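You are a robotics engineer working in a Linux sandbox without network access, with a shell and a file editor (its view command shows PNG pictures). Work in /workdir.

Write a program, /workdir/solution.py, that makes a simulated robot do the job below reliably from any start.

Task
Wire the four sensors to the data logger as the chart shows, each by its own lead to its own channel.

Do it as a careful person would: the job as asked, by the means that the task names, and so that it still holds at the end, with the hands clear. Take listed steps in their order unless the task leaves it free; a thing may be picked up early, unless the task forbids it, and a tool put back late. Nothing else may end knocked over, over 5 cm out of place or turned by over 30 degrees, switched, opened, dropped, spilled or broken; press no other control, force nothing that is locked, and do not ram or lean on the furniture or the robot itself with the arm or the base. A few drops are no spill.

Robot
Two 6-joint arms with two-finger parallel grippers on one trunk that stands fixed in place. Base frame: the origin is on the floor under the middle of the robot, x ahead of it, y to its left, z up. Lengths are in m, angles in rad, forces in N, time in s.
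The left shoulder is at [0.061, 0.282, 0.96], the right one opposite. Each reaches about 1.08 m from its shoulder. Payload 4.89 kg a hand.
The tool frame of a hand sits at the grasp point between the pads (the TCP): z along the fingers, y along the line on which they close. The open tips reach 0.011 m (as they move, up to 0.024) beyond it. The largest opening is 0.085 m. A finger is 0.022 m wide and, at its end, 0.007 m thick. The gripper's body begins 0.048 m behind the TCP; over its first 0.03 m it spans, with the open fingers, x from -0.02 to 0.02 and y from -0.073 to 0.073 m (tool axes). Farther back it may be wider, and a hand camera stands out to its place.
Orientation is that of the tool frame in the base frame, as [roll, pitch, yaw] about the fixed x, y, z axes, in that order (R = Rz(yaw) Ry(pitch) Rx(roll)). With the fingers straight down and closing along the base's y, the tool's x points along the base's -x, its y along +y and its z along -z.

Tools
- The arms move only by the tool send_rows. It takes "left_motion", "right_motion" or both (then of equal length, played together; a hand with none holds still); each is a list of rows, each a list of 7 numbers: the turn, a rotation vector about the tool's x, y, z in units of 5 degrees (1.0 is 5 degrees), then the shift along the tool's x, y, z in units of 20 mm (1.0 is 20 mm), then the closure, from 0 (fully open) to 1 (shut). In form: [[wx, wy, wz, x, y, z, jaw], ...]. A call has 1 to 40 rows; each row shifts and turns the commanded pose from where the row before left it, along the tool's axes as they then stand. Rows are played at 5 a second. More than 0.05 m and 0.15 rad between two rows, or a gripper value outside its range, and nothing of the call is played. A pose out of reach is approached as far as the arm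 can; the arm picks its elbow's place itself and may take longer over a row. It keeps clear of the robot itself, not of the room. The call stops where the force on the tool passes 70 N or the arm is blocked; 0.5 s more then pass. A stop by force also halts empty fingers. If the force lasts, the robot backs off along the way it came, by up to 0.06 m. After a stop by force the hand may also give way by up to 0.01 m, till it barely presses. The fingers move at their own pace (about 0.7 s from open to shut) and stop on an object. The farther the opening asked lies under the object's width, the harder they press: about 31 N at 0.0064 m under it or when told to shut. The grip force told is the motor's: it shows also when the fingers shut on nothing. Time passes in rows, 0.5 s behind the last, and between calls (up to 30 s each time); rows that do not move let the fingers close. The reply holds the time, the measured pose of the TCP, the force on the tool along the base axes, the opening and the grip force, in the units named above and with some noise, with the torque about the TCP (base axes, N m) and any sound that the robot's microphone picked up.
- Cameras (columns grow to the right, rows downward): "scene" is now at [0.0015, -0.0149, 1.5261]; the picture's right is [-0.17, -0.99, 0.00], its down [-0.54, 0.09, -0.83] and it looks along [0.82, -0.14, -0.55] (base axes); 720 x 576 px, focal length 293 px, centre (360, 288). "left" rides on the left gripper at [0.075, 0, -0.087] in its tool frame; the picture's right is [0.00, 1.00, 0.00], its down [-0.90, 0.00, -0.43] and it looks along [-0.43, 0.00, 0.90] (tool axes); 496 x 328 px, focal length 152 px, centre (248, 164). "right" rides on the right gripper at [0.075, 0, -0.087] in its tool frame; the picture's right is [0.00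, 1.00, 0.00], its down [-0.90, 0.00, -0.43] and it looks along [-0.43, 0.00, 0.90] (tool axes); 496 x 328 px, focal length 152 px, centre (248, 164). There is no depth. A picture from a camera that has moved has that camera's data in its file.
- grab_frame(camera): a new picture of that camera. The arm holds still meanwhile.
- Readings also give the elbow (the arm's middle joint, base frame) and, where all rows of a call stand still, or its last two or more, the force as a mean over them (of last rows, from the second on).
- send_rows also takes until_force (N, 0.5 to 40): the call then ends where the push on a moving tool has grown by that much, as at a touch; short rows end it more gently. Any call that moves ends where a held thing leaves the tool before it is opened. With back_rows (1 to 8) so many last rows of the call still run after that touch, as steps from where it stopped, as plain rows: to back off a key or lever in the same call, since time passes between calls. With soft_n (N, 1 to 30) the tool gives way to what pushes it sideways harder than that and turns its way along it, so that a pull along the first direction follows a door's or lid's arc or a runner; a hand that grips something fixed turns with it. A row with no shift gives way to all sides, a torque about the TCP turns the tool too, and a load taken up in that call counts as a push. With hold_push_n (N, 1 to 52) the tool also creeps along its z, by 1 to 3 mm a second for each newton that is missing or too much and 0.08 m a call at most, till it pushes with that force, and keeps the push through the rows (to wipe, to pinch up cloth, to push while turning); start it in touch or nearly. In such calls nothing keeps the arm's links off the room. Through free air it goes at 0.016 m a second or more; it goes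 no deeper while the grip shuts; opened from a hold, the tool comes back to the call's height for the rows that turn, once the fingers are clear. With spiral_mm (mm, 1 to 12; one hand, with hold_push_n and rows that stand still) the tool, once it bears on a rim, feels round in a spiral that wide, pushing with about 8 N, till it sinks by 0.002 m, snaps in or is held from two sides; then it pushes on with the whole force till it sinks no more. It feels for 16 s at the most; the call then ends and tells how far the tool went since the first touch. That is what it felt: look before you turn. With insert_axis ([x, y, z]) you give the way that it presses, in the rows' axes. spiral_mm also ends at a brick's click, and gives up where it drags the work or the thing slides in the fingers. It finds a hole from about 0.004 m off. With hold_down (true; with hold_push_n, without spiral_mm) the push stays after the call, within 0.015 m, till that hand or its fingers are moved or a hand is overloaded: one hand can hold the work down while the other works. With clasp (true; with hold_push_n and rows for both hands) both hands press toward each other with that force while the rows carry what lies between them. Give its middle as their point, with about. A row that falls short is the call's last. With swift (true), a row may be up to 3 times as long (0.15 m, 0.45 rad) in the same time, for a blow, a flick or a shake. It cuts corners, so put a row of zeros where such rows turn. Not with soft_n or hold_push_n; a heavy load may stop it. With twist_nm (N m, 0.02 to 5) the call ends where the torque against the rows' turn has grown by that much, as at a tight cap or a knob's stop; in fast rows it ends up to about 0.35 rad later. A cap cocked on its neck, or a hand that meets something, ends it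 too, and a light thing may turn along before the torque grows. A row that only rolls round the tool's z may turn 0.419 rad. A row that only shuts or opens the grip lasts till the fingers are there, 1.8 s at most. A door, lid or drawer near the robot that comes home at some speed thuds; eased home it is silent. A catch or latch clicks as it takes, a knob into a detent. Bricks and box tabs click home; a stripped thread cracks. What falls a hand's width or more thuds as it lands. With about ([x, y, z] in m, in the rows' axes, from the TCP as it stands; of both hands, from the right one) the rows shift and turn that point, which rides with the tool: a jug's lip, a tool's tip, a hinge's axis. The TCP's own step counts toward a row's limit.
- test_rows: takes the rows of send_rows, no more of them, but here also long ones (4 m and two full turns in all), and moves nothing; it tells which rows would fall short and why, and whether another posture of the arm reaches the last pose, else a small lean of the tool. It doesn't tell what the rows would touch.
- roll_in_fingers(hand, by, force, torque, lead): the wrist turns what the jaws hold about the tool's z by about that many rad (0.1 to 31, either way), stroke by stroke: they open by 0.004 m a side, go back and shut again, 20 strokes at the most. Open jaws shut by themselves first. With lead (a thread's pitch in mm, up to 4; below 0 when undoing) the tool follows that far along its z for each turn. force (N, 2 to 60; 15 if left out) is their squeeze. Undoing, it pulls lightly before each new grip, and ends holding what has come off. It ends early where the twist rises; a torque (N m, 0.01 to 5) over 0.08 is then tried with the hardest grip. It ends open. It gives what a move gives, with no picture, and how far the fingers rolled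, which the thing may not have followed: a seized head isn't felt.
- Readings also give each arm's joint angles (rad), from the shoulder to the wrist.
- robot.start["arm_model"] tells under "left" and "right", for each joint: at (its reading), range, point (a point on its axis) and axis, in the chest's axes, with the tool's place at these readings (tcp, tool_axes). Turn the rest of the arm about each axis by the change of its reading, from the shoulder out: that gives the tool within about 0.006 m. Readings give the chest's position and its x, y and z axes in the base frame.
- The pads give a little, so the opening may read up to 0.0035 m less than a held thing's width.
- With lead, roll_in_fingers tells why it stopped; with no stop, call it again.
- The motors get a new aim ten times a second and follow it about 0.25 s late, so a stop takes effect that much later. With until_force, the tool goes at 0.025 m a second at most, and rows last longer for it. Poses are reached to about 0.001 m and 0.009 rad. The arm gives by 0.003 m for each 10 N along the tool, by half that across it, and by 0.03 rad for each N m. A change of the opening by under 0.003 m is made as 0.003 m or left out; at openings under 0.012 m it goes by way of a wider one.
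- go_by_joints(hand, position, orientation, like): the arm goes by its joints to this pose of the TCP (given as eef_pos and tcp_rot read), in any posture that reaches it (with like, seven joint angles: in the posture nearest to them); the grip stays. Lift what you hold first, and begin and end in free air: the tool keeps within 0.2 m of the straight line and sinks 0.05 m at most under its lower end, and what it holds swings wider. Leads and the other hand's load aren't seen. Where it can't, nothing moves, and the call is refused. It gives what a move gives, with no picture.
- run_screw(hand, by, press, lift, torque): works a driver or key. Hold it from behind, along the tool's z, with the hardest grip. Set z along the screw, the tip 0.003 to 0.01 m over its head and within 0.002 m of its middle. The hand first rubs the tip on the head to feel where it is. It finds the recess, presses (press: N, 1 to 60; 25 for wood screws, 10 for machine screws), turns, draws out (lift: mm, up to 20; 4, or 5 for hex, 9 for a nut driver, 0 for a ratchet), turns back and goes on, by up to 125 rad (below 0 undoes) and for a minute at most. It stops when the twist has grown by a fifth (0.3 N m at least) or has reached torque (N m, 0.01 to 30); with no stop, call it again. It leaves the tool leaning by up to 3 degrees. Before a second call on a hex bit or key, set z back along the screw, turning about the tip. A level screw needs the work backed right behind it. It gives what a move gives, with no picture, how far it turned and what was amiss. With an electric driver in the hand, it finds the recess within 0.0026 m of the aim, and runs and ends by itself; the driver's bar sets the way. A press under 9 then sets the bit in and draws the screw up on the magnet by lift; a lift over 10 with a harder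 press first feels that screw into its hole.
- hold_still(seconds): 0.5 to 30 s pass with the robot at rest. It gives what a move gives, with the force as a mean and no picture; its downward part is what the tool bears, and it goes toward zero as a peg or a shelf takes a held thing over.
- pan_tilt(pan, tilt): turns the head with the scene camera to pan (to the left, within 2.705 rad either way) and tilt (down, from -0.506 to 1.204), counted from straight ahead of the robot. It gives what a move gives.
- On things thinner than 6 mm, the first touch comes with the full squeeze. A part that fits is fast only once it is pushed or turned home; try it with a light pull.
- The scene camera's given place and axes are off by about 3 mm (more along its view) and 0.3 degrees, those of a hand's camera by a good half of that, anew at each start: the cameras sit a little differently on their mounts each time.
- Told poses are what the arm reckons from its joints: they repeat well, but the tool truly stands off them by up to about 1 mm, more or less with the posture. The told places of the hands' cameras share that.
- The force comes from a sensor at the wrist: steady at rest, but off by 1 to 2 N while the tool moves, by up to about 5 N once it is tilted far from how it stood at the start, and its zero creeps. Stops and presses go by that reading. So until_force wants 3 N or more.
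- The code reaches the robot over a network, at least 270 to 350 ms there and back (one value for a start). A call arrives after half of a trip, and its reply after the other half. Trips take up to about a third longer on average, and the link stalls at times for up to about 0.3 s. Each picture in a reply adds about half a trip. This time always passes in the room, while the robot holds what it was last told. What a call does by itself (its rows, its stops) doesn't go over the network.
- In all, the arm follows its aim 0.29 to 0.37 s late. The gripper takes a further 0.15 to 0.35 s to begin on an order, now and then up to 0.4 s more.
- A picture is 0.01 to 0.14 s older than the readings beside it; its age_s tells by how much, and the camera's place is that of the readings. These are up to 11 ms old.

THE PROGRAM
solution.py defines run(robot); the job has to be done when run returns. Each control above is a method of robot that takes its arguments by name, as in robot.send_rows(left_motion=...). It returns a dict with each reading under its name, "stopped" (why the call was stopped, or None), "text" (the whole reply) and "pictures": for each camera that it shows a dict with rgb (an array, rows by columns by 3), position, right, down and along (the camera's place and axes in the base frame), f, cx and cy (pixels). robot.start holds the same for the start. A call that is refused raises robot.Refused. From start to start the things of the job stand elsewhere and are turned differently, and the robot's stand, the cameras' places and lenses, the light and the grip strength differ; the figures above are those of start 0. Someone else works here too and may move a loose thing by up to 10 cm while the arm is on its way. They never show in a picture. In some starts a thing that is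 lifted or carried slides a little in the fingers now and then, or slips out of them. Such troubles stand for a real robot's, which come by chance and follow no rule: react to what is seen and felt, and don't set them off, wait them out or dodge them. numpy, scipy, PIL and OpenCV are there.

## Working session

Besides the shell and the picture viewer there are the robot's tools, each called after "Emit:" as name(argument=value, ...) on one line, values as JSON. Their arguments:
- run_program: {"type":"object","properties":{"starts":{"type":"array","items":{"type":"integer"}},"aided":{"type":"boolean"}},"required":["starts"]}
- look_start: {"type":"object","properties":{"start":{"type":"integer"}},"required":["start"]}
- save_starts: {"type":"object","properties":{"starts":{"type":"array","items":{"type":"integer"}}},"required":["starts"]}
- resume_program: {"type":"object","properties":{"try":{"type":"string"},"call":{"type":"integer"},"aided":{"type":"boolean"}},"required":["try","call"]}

Start 0 reads:
time: 0.0
left_eef_pos: [0.6639, 0.2888, 1.0329]
left_tcp_rot: [3.141, 0.0, 3.14]
left_wrist_force: [0.0, 0.0, 0.0]
left_wrist_torque: [0.0, 0.0, 0.0]
left_opening: 0.0851
left_finger_force: 0.1
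left_joint angles: [-0.005, 0.291, 0.0, 1.517, 1.808, 1.571, -0.005]
left_elbow: [0.182, 0.4138, 1.3672]
right_eef_pos: [0.5115, -0.2285, 1.0627]
right_tcp_rot: [3.142, -0.002, -3.142]
right_wrist_force: [0.0, 0.0, 0.0]
right_wrist_torque: [0.0, 0.0, 0.0]
right_opening: 0.0851
right_finger_force: 0.1
right_joint angles: [0.126, -0.028, 0.0, 1.803, 1.775, 1.571, 0.124]
right_elbow: [0.0471, -0.4152, 1.3852]
chest position: [-0.0002, -0.0001, 0.9601]
chest axes: [[1.0, -0.0004, 0.0], [0.0004, 1.0, 0.0], [0.0, 0.0, 1.0]]
head pan, tilt: [-0.168, 0.585]
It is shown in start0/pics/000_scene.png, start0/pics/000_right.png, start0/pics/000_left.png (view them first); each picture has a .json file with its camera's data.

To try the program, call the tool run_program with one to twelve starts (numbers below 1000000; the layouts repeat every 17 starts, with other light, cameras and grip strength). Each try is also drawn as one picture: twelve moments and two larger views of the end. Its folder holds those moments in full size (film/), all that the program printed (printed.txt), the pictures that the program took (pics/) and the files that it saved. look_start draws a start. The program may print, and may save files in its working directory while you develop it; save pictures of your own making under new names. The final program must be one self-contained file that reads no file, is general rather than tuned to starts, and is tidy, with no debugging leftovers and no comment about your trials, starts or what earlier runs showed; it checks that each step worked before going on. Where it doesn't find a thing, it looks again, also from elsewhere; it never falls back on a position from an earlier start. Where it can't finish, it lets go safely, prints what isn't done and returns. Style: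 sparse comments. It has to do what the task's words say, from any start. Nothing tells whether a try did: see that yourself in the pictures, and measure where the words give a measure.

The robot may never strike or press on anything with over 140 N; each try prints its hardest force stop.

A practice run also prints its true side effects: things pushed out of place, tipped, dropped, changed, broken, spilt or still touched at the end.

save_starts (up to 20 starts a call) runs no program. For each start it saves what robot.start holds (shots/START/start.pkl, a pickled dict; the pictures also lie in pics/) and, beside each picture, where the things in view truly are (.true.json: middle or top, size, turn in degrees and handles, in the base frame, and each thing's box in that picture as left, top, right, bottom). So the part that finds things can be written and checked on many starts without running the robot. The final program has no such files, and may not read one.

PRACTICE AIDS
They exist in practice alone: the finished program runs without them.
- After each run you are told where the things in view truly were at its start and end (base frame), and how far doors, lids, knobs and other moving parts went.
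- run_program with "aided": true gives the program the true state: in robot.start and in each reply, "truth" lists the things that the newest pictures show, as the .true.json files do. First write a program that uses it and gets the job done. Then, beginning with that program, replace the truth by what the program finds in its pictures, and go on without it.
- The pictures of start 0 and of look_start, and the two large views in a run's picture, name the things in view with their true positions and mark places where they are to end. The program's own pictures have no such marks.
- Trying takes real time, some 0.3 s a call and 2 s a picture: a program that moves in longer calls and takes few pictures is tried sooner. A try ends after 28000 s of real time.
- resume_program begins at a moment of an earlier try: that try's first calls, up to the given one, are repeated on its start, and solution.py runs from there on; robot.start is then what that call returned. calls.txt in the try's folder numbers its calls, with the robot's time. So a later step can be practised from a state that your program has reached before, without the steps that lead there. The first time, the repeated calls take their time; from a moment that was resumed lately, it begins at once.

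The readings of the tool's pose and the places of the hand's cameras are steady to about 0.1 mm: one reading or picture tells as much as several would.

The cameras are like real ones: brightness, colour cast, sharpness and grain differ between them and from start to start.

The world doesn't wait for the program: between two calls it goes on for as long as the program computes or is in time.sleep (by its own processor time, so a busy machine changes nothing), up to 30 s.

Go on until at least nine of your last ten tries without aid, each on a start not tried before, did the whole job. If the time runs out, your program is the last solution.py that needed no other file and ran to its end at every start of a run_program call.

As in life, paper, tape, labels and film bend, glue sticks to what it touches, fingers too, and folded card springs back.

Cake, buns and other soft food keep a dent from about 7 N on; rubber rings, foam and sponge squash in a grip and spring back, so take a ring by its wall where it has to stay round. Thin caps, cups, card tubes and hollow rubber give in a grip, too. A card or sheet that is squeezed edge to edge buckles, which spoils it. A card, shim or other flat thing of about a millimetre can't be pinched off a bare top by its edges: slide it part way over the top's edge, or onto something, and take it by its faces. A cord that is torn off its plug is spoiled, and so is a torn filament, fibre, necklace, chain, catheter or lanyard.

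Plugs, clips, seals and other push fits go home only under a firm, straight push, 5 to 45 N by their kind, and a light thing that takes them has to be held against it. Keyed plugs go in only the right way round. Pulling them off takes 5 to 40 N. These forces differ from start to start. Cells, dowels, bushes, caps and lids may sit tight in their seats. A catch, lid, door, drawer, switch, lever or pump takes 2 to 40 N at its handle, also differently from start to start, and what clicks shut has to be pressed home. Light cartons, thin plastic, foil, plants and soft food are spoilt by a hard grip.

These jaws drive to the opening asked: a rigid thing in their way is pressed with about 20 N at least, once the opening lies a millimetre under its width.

```bash
cd /workdir; ls -laR . | head -60; cat start0/pics/*.json; nproc; free -g; python3 -c "import cv2, numpy, scipy; print(cv2.__version__, numpy.__version__, scipy.__version__)"; pip list 2>/dev/null
```

```text
.:
total 16
drwxr-xr-x  4 agent agent 4096 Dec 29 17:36 .
drwxr-xr-x 22 root  root  4096 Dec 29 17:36 ..
drwxr-xr-x  2 agent agent 4096 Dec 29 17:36 pics
drwxr-xr-x  3 agent agent 4096 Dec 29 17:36 start0

./pics:
total 8
drwxr-xr-x 2 agent agent 4096 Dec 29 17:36 .
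drwxr-xr-x 4 agent agent 4096 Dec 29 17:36 ..

./start0:
total 12
drwxr-xr-x 3 agent agent 4096 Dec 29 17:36 .
drwxr-xr-x 4 agent agent 4096 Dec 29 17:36 ..
drwxr-xr-x 2 agent agent 4096 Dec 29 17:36 pics

./start0/pics:
total 1056
drwxr-xr-x 2 agent agent   4096 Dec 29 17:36 .
drwxr-xr-x 3 agent agent   4096 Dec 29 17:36 ..
-rw-r--r-- 1 agent agent    197 Jan  1  1970 000_left.json
-rw-r--r-- 1 agent agent 220448 Jan  1  1970 000_left.png
-rw-r--r-- 1 agent agent    197 Jan  1  1970 000_right.json
-rw-r--r-- 1 agent agent 247444 Jan  1  1970 000_right.png
-rw-r--r-- 1 agent agent    200 Jan  1  1970 000_scene.json
-rw-r--r-- 1 agent agent 589820 Jan  1  1970 000_scene.png
{"position": [0.5894, 0.2894, 1.1198], "right": [0.0004, 1.0, -0.0002], "down": [0.9021, -0.0002, 0.4315], "along": [0.4315, -0.0004, -0.9021], "f": 152.5, "cx": 248.0, "cy": 164.0, "age_s": 0.052}{"position": [0.4368, -0.2278, 1.1501], "right": [-0.0006, 1.0, -0.0001], "down": [0.9026, 0.0006, 0.4304], "along": [0.4304, 0.0001, -0.9026], "f": 152.5, "cx": 248.0, "cy": 164.0, "age_s": 0.038}{"position": [0.0015, -0.0149, 1.5261], "right": [-0.1675, -0.9859, 0.0], "down": [-0.5448, 0.0925, -0.8334], "along": [0.8217, -0.1396, -0.5526], "f": 293.0, "cx": 360.0, "cy": 288.0, "age_s": 0.024}2
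               total        used        free      shared  buff/cache   available
Mem:               3           0           3           0           0           3
Swap:              0           0           0
4.12.0 2.3.5 1.16.1
```

View /workdir/start0/pics/000_scene.png

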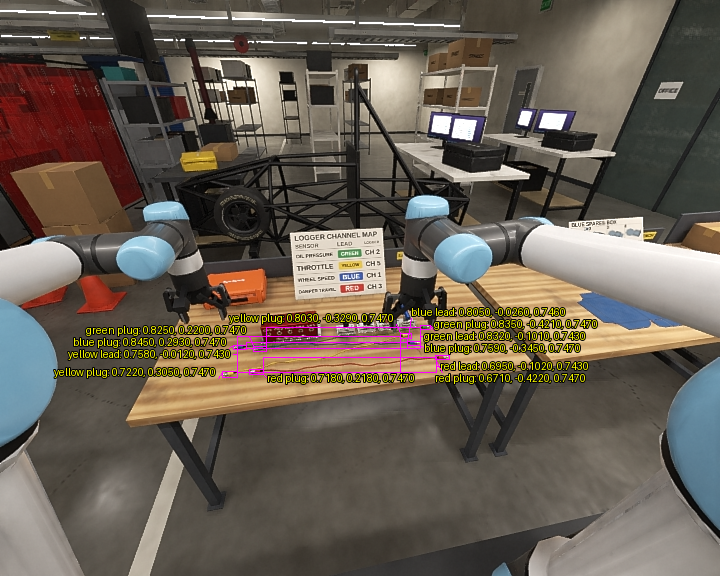

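View /workdir/start0/pics/000_right.png

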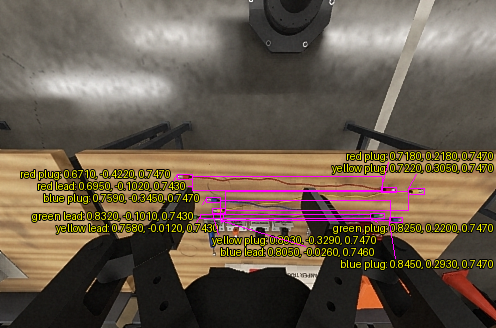

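View /workdir/start0/pics/000_left.png

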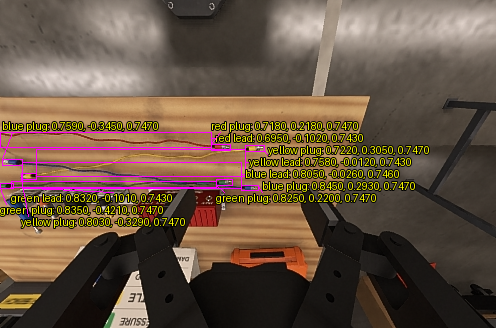

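Emit:
save_starts(starts=[0,1,2,3,4,5,6,7,8,9,10,11,12,13,14,15,16])

```text
shots/0: start.pkl, pics/000_scene.true.json, pics/000_right.true.json, pics/000_left.true.json
shots/1: start.pkl, pics/000_scene.true.json, pics/000_right.true.json, pics/000_left.true.json
shots/2: start.pkl, pics/000_scene.true.json, pics/000_right.true.json, pics/000_left.true.json
shots/3: start.pkl, pics/000_scene.true.json, pics/000_right.true.json, pics/000_left.true.json
shots/4: start.pkl, pics/000_scene.true.json, pics/000_right.true.json, pics/000_left.true.json
shots/5: start.pkl, pics/000_scene.true.json, pics/000_right.true.json, pics/000_left.true.json
shots/6: start.pkl, pics/000_scene.true.json, pics/000_right.true.json, pics/000_left.true.json
shots/7: start.pkl, pics/000_scene.true.json, pics/000_right.true.json, pics/000_left.true.json
shots/8: start.pkl, pics/000_scene.true.json, pics/000_right.true.json, pics/000_left.true.json
shots/9: start.pkl, pics/000_scene.true.json, pics/000_right.true.json, pics/000_left.true.json
shots/10: start.pkl, pics/000_scene.true.json, pics/000_right.true.json, pics/000_left.true.json
shots/11: start.pkl, pics/000_scene.true.json, pics/000_right.true.json, pics/000_left.true.json
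shots/12: start.pkl, pics/000_scene.true.json, pics/000_right.true.json, pics/000_left.true.json
shots/13: start.pkl, pics/000_scene.true.json, pics/000_right.true.json, pics/000_left.true.json
shots/14: start.pkl, pics/000_scene.true.json, pics/000_right.true.json, pics/000_left.true.json
shots/15: start.pkl, pics/000_scene.true.json, pics/000_right.true.json, pics/000_left.true.json
shots/16: start.pkl, pics/000_scene.true.json, pics/000_right.true.json, pics/000_left.true.json
```

```bash
cd /workdir; ls -la shots/0 shots/0/pics; cat shots/0/pics/000_scene.true.json; echo; python3 -c "
import pickle
s=pickle.load(open('shots/0/start.pkl','rb'))
for k,v in s.items():
    if k=='pictures':
        for c,p in v.items(): print(c,{a:(b.shape if hasattr(b,'shape') and a=='rgb' else b) for a,b in p.items()})
    else: print(k,repr(v))
"
```

```text
shots/0:
total 2188
drwxr-xr-x  3 agent agent    4096 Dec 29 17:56 .
drwxr-xr-x 19 agent agent    4096 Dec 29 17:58 ..
drwxr-xr-x  2 agent agent    4096 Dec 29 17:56 pics
-rw-r--r--  1 agent agent 2225028 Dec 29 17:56 start.pkl

shots/0/pics:
total 1068
drwxr-xr-x 2 agent agent   4096 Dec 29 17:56 .
drwxr-xr-x 3 agent agent   4096 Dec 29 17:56 ..
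-rw-r--r-- 1 agent agent    197 Jan  1  1970 000_left.json
-rw-r--r-- 1 agent agent 217867 Jan  1  1970 000_left.png
-rw-r--r-- 1 agent agent   2193 Jan  1  1970 000_left.true.json
-rw-r--r-- 1 agent agent    197 Jan  1  1970 000_right.json
-rw-r--r-- 1 agent agent 246783 Jan  1  1970 000_right.png
-rw-r--r-- 1 agent agent   2206 Jan  1  1970 000_right.true.json
-rw-r--r-- 1 agent agent    200 Jan  1  1970 000_scene.json
-rw-r--r-- 1 agent agent 586999 Jan  1  1970 000_scene.png
-rw-r--r-- 1 agent agent   2235 Jan  1  1970 000_scene.true.json
{"time_s": 0.0, "things": [{"name": "green lead", "centre": [0.832, -0.101, 0.743], "corners": [[0.835, -0.399, 0.747], [0.835, -0.399, 0.747], [0.828, 0.198, 0.747], [0.828, 0.198, 0.747]], "top_z": 0.747, "box": [266, 327, 420, 348]}, {"name": "green plug", "centre": [0.825, 0.22, 0.747], "size": [0.014, 0.014, 0.048], "yaw": 7.0, "tilt": 90, "foot_top_z": [0.74, 0.754], "box": [253, 346, 266, 351]}, {"name": "green plug", "centre": [0.835, -0.421, 0.747], "size": [0.014, 0.014, 0.048], "yaw": -179.0, "tilt": 90, "foot_top_z": [0.74, 0.754], "box": [420, 325, 430, 329]}, {"name": "yellow lead", "centre": [0.758, -0.012, 0.743], "corners": [[0.8, -0.308, 0.747], [0.8, -0.308, 0.747], [0.725, 0.284, 0.747], [0.725, 0.284, 0.747]], "top_z": 0.747, "box": [237, 336, 400, 372]}, {"name": "yellow plug", "centre": [0.722, 0.305, 0.747], "size": [0.014, 0.014, 0.048], "yaw": -173.0, "tilt": 90, "foot_top_z": [0.74, 0.754], "box": [222, 371, 237, 377]}, {"name": "yellow plug", "centre": [0.803, -0.329, 0.747], "size": [0.014, 0.014, 0.048], "yaw": -172.0, "tilt": 90, "foot_top_z": [0.74, 0.754], "box": [400, 333, 411, 338]}, {"name": "blue lead", "centre": [0.805, -0.026, 0.746], "corners": [[0.763, -0.324, 0.747], [0.844, 0.271, 0.747], [0.844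, 0.271, 0.747], [0.763, -0.324, 0.747]], "top_z": 0.751, "box": [246, 342, 407, 348]}, {"name": "blue plug", "centre": [0.845, 0.293, 0.747], "size": [0.014, 0.014, 0.048], "yaw": 177.0, "tilt": 90, "foot_top_z": [0.739, 0.755], "box": [233, 345, 246, 349]}, {"name": "blue plug", "centre": [0.759, -0.345, 0.747], "size": [0.014, 0.014, 0.048], "yaw": -10.0, "tilt": 91, "foot_top_z": [0.739, 0.755], "box": [407, 341, 420, 345]}, {"name": "red lead", "centre": [0.695, -0.102, 0.743], "corners": [[0.673, -0.4, 0.747], [0.716, 0.196, 0.747], [0.716, 0.196, 0.747], [0.673, -0.4, 0.747]], "top_z": 0.747, "box": [263, 357, 436, 372]}, {"name": "red plug", "centre": [0.718, 0.218, 0.747], "size": [0.014, 0.014, 0.048], "yaw": 175.0, "tilt": 90, "foot_top_z": [0.74, 0.754], "box": [249, 369, 263, 374]}, {"name": "red plug", "centre": [0.671, -0.422, 0.747], "size": [0.014, 0.014, 0.048], "yaw": 176.0, "tilt": 90, "foot_top_z": [0.74, 0.754], "box": [435, 355, 449, 359]}]}
stopped None
text 'time: 0.0\nleft_eef_pos: [0.6639, 0.2888, 1.0329]\nleft_tcp_rot: [3.141, 0.0, 3.14]\nleft_wrist_force: [0.0, 0.0, 0.0]\nleft_wrist_torque: [0.0, 0.0, 0.0]\nleft_opening: 0.0851\nleft_finger_force: 0.1\nleft_joint angles: [-0.005, 0.291, 0.0, 1.517, 1.808, 1.571, -0.005]\nleft_elbow: [0.182, 0.4138, 1.3672]\nright_eef_pos: [0.5115, -0.2285, 1.0627]\nright_tcp_rot: [3.142, -0.002, -3.142]\nright_wrist_force: [0.0, 0.0, 0.0]\nright_wrist_torque: [0.0, 0.0, 0.0]\nright_opening: 0.0851\nright_finger_force: 0.1\nright_joint angles: [0.126, -0.028, 0.0, 1.803, 1.775, 1.571, 0.124]\nright_elbow: [0.0471, -0.4152, 1.3852]\nchest position: [-0.0002, -0.0001, 0.9601]\nchest axes: [[1.0, -0.0004, 0.0], [0.0004, 1.0, 0.0], [0.0, 0.0, 1.0]]\nhead pan, tilt: [-0.168, 0.585]'
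time 0.0
left_eef_pos [0.6639, 0.2888, 1.0329]
left_tcp_rot [3.141, 0.0, 3.14]
left_wrist_force [0.0, 0.0, 0.0]
left_wrist_torque [0.0, 0.0, 0.0]
left_opening 0.0851
left_finger_force 0.1
left_joint angles [-0.005, 0.291, 0.0, 1.517, 1.808, 1.571, -0.005]
left_elbow [0.182, 0.4138, 1.3672]
right_eef_pos [0.5115, -0.2285, 1.0627]
right_tcp_rot [3.142, -0.002, -3.142]
right_wrist_force [0.0, 0.0, 0.0]
right_wrist_torque [0.0, 0.0, 0.0]
right_opening 0.0851
right_finger_force 0.1
right_joint angles [0.126, -0.028, 0.0, 1.803, 1.775, 1.571, 0.124]
right_elbow [0.0471, -0.4152, 1.3852]
chest position [-0.0002, -0.0001, 0.9601]
chest axes [[1.0, -0.0004, 0.0], [0.0004, 1.0, 0.0], [0.0, 0.0, 1.0]]
head pan, tilt [-0.168, 0.585]
scene {'position': array([ 1.5000e-03, -1.4900e-02,  1.5261e+00]), 'right': array([-0.1675, -0.9859,  0.    ]), 'down': array([-0.5448,  0.0925, -0.8334]), 'along': array([ 0.8217, -0.1396, -0.5526]), 'f': 293.0, 'cx': 360.0, 'cy': 288.0, 'age_s': 0.024, 'rgb': (576, 720, 3)}
right {'position': array([ 0.4368, -0.2278,  1.1501]), 'right': array([-6.e-04,  1.e+00, -1.e-04]), 'down': array([9.026e-01, 6.000e-04, 4.304e-01]), 'along': array([ 4.304e-01,  1.000e-04, -9.026e-01]), 'f': 152.5, 'cx': 248.0, 'cy': 164.0, 'age_s': 0.038, 'rgb': (328, 496, 3)}
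left {'position': array([0.5894, 0.2894, 1.1198]), 'right': array([ 4.e-04,  1.e+00, -2.e-04]), 'down': array([ 9.021e-01, -2.000e-04,  4.315e-01]), 'along': array([ 4.315e-01, -4.000e-04, -9.021e-01]), 'f': 152.5, 'cx': 248.0, 'cy': 164.0, 'age_s': 0.052, 'rgb': (328, 496, 3)}
arm_model {'left': {'at': [-0.00506, 0.29164, 0.0, 1.51669, 1.80781, 1.57097, -0.00576], 'range': [[-2.96706, 2.96706], [-1.65806, 1.95477], [0.0, 0.0], [0.03491, 2.86234], [-1.15192, 4.76475], [-2.96706, 2.96706], [-3.05433, 3.05433]], 'point': [[0.06, 0.42, 0.0], [0.0607, 0.282, 0.0], [0.0607, 0.282, 0.0], [0.1823, 0.4136, 0.407], [0.5632, 0.4155, 0.3148], [0.5639, 0.2885, 0.3148], [0.6638, 0.289, 0.2148]], 'axis': [[0.0, 0.0, -1.0], [-0.005, 1.0, 0.0], [0.0, 0.0, 0.0], [-0.005, 1.0, 0.0], [0.005, -1.0, 0.0], [1.0, 0.005, -0.0005], [0.0005, -0.0002, 1.0]], 'slides': [False, False, False, False, False, False, False], 'tcp': [0.6637, 0.2891, 0.0727], 'tool_axes': [[-1.0, 0.0008, 0.0005], [0.0008, 1.0, 0.0002], [-0.0005, 0.0002, -1.0]]}, 'right': {'at': [0.12479, -0.02723, 0.0, 1.80345, 1.77483, 1.57027, 0.12462], 'range': [[-2.96706, 2.96706], [-1.65806, 1.95477], [0.0, 0.0], [0.03491, 2.86234], [-1.15192, 4.76475], [-2.96706, 2.96706], [-3.05433, 3.05433]], 'point': [[0.06, -0.42, 0.0], [0.0428, -0.2831, 0.0], [0.0428, -0.2831, 0.0], [0.0477, -0.4145, 0.4248], [0.4284, -0.3667, 0.3449], [0.4126, -0.2407, 0.3449], [0.5117, -0.2282, 0.2447]], 'axis': [[0.0, 0.0, 1.0], [-0.1245, 0.9922, 0.0], [0.0, 0.0, 0.0], [-0.1245, 0.9922, 0.0], [0.1245, -0.9922, 0.0], [-0.9922, -0.1245, 0.0014], [-0.0014, 0.0003, -1.0]], 'slides': [False, False, False, False, False, False, False], 'tcp': [0.5115, -0.2282, 0.1027], 'tool_axes': [[-1.0, -0.0002, 0.0014], [-0.0002, 1.0, 0.0003], [-0.0014, 0.0003, -1.0]]}}
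```

```bash
cd /workdir; mkdir -p v; python3 -c "
import pickle, cv2, numpy as np
ims=[]
for i in range(17):
    s=pickle.load(open(f'shots/{i}/start.pkl','rb'))
    print(i, s['left_eef_pos'], s['left_tcp_rot'], s['right_eef_pos'], s['right_tcp_rot'], s['head pan, tilt'], s['chest position'], s['scene']['position'], s['scene']['f'], s['left']['f'])
    im=s['scene']['rgb'][200:410,190:500]
    im=cv2.resize(im,None,fx=3,fy=3,interpolation=cv2.INTER_CUBIC)
    cv2.putText(im,str(i),(10,30),0,1,(255,255,0),2)
    ims.append(im[...,::-1])
for k in range(0,17,4):
    g=ims[k:k+4]
    while len(g)<4: g.append(np.zeros_like(ims[0]))
    cv2.imwrite(f'v/m{k}.png',np.vstack([np.hstack(g[:2]),np.hstack(g[2:])]))
"
```

```text
Traceback (most recent call last):
  File "<string>", line 6, in <module>
    print(i, s['left_eef_pos'], s['left_tcp_rot'], s['right_eef_pos'], s['right_tcp_rot'], s['head pan, tilt'], s['chest position'], s['scene']['position'], s['scene']['f'], s['left']['f'])
                                                                                                                                     ~^^^^^^^^^
KeyError: 'scene'
```

View /workdir/v/m0.png

```text
The path /workdir/v/m0.png does not exist. Please provide a valid path.
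```

```bash
cd /workdir; mkdir -p v; python3 -c "
import pickle, cv2, numpy as np
ims=[]
for i in range(17):
    s=pickle.load(open(f'shots/{i}/start.pkl','rb'))
    p=s['pictures']
    print(i, s['left_eef_pos'], s['left_tcp_rot'], s['right_eef_pos'], s['right_tcp_rot'], s['head pan, tilt'], s['chest position'], p['scene']['position'], p['scene']['f'], p['left']['f'])
    im=p['scene']['rgb'][200:410,190:500]
    im=cv2.resize(im,None,fx=3,fy=3,interpolation=cv2.INTER_CUBIC)
    cv2.putText(im,str(i),(10,30),0,1,(255,255,0),2)
    ims.append(im[...,::-1])
for k in range(0,17,4):
    g=ims[k:k+4]
    while len(g)<4: g.append(np.zeros_like(ims[0]))
    cv2.imwrite(f'v/m{k}.png',np.vstack([np.hstack(g[:2]),np.hstack(g[2:])]))
"
```

```text
0 [0.6639, 0.2888, 1.0329] [3.141, 0.0, 3.14] [0.5115, -0.2285, 1.0627] [3.142, -0.002, -3.142] [-0.168, 0.585] [-0.0002, -0.0001, 0.9601] [ 1.5000e-03 -1.4900e-02  1.5261e+00] 293.0 152.5Traceback (most recent call last):
  File "<string>", line 7, in <module>
    print(i, s['left_eef_pos'], s['left_tcp_rot'], s['right_eef_pos'], s['right_tcp_rot'], s['head pan, tilt'], s['chest position'], p['scene']['position'], p['scene']['f'], p['left']['f'])
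                                                                                           ~^^^^^^^^^^^^^^^^^^
KeyError: 'head pan, tilt'
```

View /workdir/v/m0.png

```text
The path /workdir/v/m0.png does not exist. Please provide a valid path.
```

```bash
cd /workdir; mkdir -p v; python3 -c "
import pickle, cv2, numpy as np
ims=[]
for i in range(17):
    s=pickle.load(open(f'shots/{i}/start.pkl','rb'))
    p=s['pictures']
    print(i, s['left_eef_pos'], s['left_tcp_rot'], s['right_eef_pos'], s['right_tcp_rot'], s.get('head pan, tilt'), s.get('chest position'), p['scene']['position'], p['scene']['along'], p['scene']['f'], p['left']['f'])
    if i==1: print(s.keys(), s['text'])
    im=p['scene']['rgb'][200:410,190:500]
    im=cv2.resize(im,None,fx=3,fy=3,interpolation=cv2.INTER_CUBIC)
    cv2.putText(im,str(i),(10,30),0,1,(255,255,0),2)
    ims.append(im[...,::-1])
for k in range(0,17,4):
    g=ims[k:k+4]
    while len(g)<4: g.append(np.zeros_like(ims[0]))
    cv2.imwrite(f'v/m{k}.png',np.vstack([np.hstack(g[:2]),np.hstack(g[2:])]))
"
```

```text
0 [0.6639, 0.2888, 1.0329] [3.141, 0.0, 3.14] [0.5115, -0.2285, 1.0627] [3.142, -0.002, -3.142] [-0.168, 0.585] [-0.0002, -0.0001, 0.9601] [ 1.5000e-03 -1.4900e-02  1.5261e+00] [ 0.8217 -0.1396 -0.5526] 293.0 152.5
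1 [0.5353, 0.1654, 1.0398] [-3.14, 0.0, -3.142] [0.5321, -0.2922, 1.0785] [-3.141, 0.0, 3.142] None [0.0002, -0.0001, 0.9601] [ 0.0539 -1.5994  2.3046] [ 0.3052  0.8285 -0.4695] 510.6 152.5
dict_keys(['stopped', 'text', 'time', 'left_eef_pos', 'left_tcp_rot', 'left_wrist_force', 'left_wrist_torque', 'left_opening', 'left_finger_force', 'left_joint angles', 'left_elbow', 'right_eef_pos', 'right_tcp_rot', 'right_wrist_force', 'right_wrist_torque', 'right_opening', 'right_finger_force', 'right_joint angles', 'right_elbow', 'chest position', 'chest axes', 'pictures', 'arm_model']) time: 0.0
left_eef_pos: [0.5353, 0.1654, 1.0398]
left_tcp_rot: [-3.14, 0.0, -3.142]
left_wrist_force: [0.0, 0.0, 0.0]
left_wrist_torque: [0.0, 0.0, 0.0]
left_opening: 0.0852
left_finger_force: 0.0
left_joint angles: [0.239, 0.103, 0.0, 1.728, 1.831, 1.569, 0.239]
left_elbow: [0.1009, 0.403, 1.383]
right_eef_pos: [0.5321, -0.2922, 1.0785]
right_tcp_rot: [-3.141, 0.0, 3.142]
right_wrist_force: [0.0, 0.0, 0.0]
right_wrist_torque: [0.0, 0.0, 0.0]
right_opening: 0.0852
right_finger_force: 0.0
right_joint angles: [-0.014, -0.038, 0.0, 1.773, 1.735, 1.571, -0.014]
right_elbow: [0.0441, -0.4132, 1.3852]
chest position: [0.0002, -0.0001, 0.9601]
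chest axes: [[1.0, 0.0, 0.0], [0.0, 1.0, 0.0], [0.0, 0.0, 1.0]]
2 [0.6119, 0.2534, 1.0354] [3.141, 0.0, -3.141] [0.7019, -0.2821, 1.0265] [3.141, 0.0, 3.141] [0.079, 0.723] [-0.0, 0.0, 0.96] [-0.0022  0.0066  1.5143] [ 0.7483  0.0587 -0.6608] 336.3 152.5
3 [0.5136, 0.2248, 1.0953] [-3.141, -0.002, -3.14] [0.6485, -0.271, 1.0419] [3.141, 0.0, 3.141] [-0.192, 0.651] [-0.0001, -0.0, 0.9599] [-8.0000e-04 -1.6600e-02  1.5204e+00] [ 0.7812 -0.1528 -0.6053] 362.8 152.5
4 [0.5323, 0.1743, 1.0887] [3.142, 0.002, 3.14] [0.6563, -0.2256, 1.0737] [-3.141, 0.0, 3.141] [0.077, 0.557] [0.0, -0.0001, 0.96] [0.0034 0.0069 1.5287] [ 0.8467  0.0652 -0.528 ] 288.6 152.5
5 [0.516, 0.218, 1.0206] [3.142, 0.0, 3.14] [0.6129, -0.1749, 1.0207] [3.141, 0.0, 3.142] [0.044, 0.726] [0.0, 0.0002, 0.9601] [-0.0022  0.0036  1.514 ] [ 0.7472  0.0319 -0.6638] 275.9 152.5
6 [0.5467, 0.1238, 1.1128] [3.141, 0.0, 3.141] [0.5112, -0.3727, 1.0948] [3.142, 0.0, 3.141] [-0.159, 0.747] [-0.0001, 0.0001, 0.9599] [-0.0041 -0.0131  1.5122] [ 0.7245 -0.1163 -0.6794] 332.3 152.5
7 [0.556, 0.3315, 1.1072] [-3.141, 0.0, 3.142] [0.5885, -0.2337, 1.0338] [3.142, 0.0, -3.142] [0.082, 0.733] [0.0, 0.0002, 0.96] [-0.0027  0.0068  1.5134] [ 0.7409  0.0601 -0.6689] 311.1 152.5
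8 [0.5293, 0.1866, 1.085] [3.14, 0.002, 3.14] [0.5733, -0.2545, 1.0797] [3.142, 0.0, 3.142] [-0.11, 0.768] [0.0, 0.0001, 0.9601] [-0.0044 -0.0091  1.5105] [ 0.7153 -0.0795 -0.6942] 296.1 152.5
9 [0.5767, 0.2455, 1.0658] [3.142, 0.0, -3.142] [0.6713, -0.2763, 1.022] [-3.141, -0.002, 3.14] [0.056, 0.735] [0.0001, -0.0, 0.96] [-0.0026  0.0047  1.5132] [ 0.7409  0.0414 -0.6703] 302.9 152.5
10 [0.5784, 0.1845, 1.0955] [-3.141, 0.0, 3.14] [0.522, -0.204, 1.0735] [3.142, 0.0, -3.141] [-0.131, 0.791] [0.0001, 0.0001, 0.96] [-0.0056 -0.0105  1.5087] [ 0.6979 -0.0917 -0.7103] 274.1 152.5
11 [0.6272, 0.2496, 1.0734] [3.14, 0.002, -3.142] [0.5495, -0.2621, 1.1197] [3.141, 0.0, 3.141] None [0.0001, -0.0, 0.96] [ 0.476  -0.903   2.2938] [ 0.2583  0.6675 -0.6984] 270.7 152.5
12 [0.6385, 0.2541, 1.0257] [3.141, 0.0, 3.14] [0.5278, -0.2804, 1.0593] [-3.141, 0.0, -3.141] [-0.157, 0.773] [-0.0, 0.0, 0.96] [-0.0052 -0.0128  1.51  ] [ 0.7063 -0.1121 -0.6989] 338.3 152.5
13 [0.513, 0.2275, 1.0539] [3.14, 0.002, 3.14] [0.5462, -0.2793, 1.0932] [-3.14, 0.002, -3.141] [-0.099, 0.639] [0.0001, -0.0001, 0.96] [ 8.0000e-04 -8.6000e-03  1.5214e+00] [ 0.7993 -0.0797 -0.5956] 347.0 152.5
14 [0.5473, 0.1215, 1.0453] [-3.14, 0.0, 3.141] [0.5482, -0.3237, 1.0381] [3.141, 0.0, 3.141] [-0.243, 0.658] [0.0001, 0.0, 0.96] [-0.002  -0.0208  1.5197] [ 0.7674 -0.1906 -0.6122] 314.9 152.5
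15 [0.5736, 0.29, 1.0386] [-3.141, 0.0, 3.142] [0.3946, -0.6115, 1.0553] [3.141, 0.0, 3.14] [0.037, 0.728] [-0.0001, -0.0001, 0.96] [-0.0022  0.0031  1.5138] [ 0.7461  0.0269 -0.6653] 295.5 152.5
16 [0.5292, 0.3408, 1.0907] [-3.141, 0.0, -3.142] [0.6588, -0.2488, 1.0176] [-3.142, 0.0, -3.141] [0.009, 0.648] [-0.0001, 0.0001, 0.96] [9.0000e-04 8.0000e-04 1.5207e+00] [ 0.7981  0.0069 -0.6025] 301.0 152.5
```

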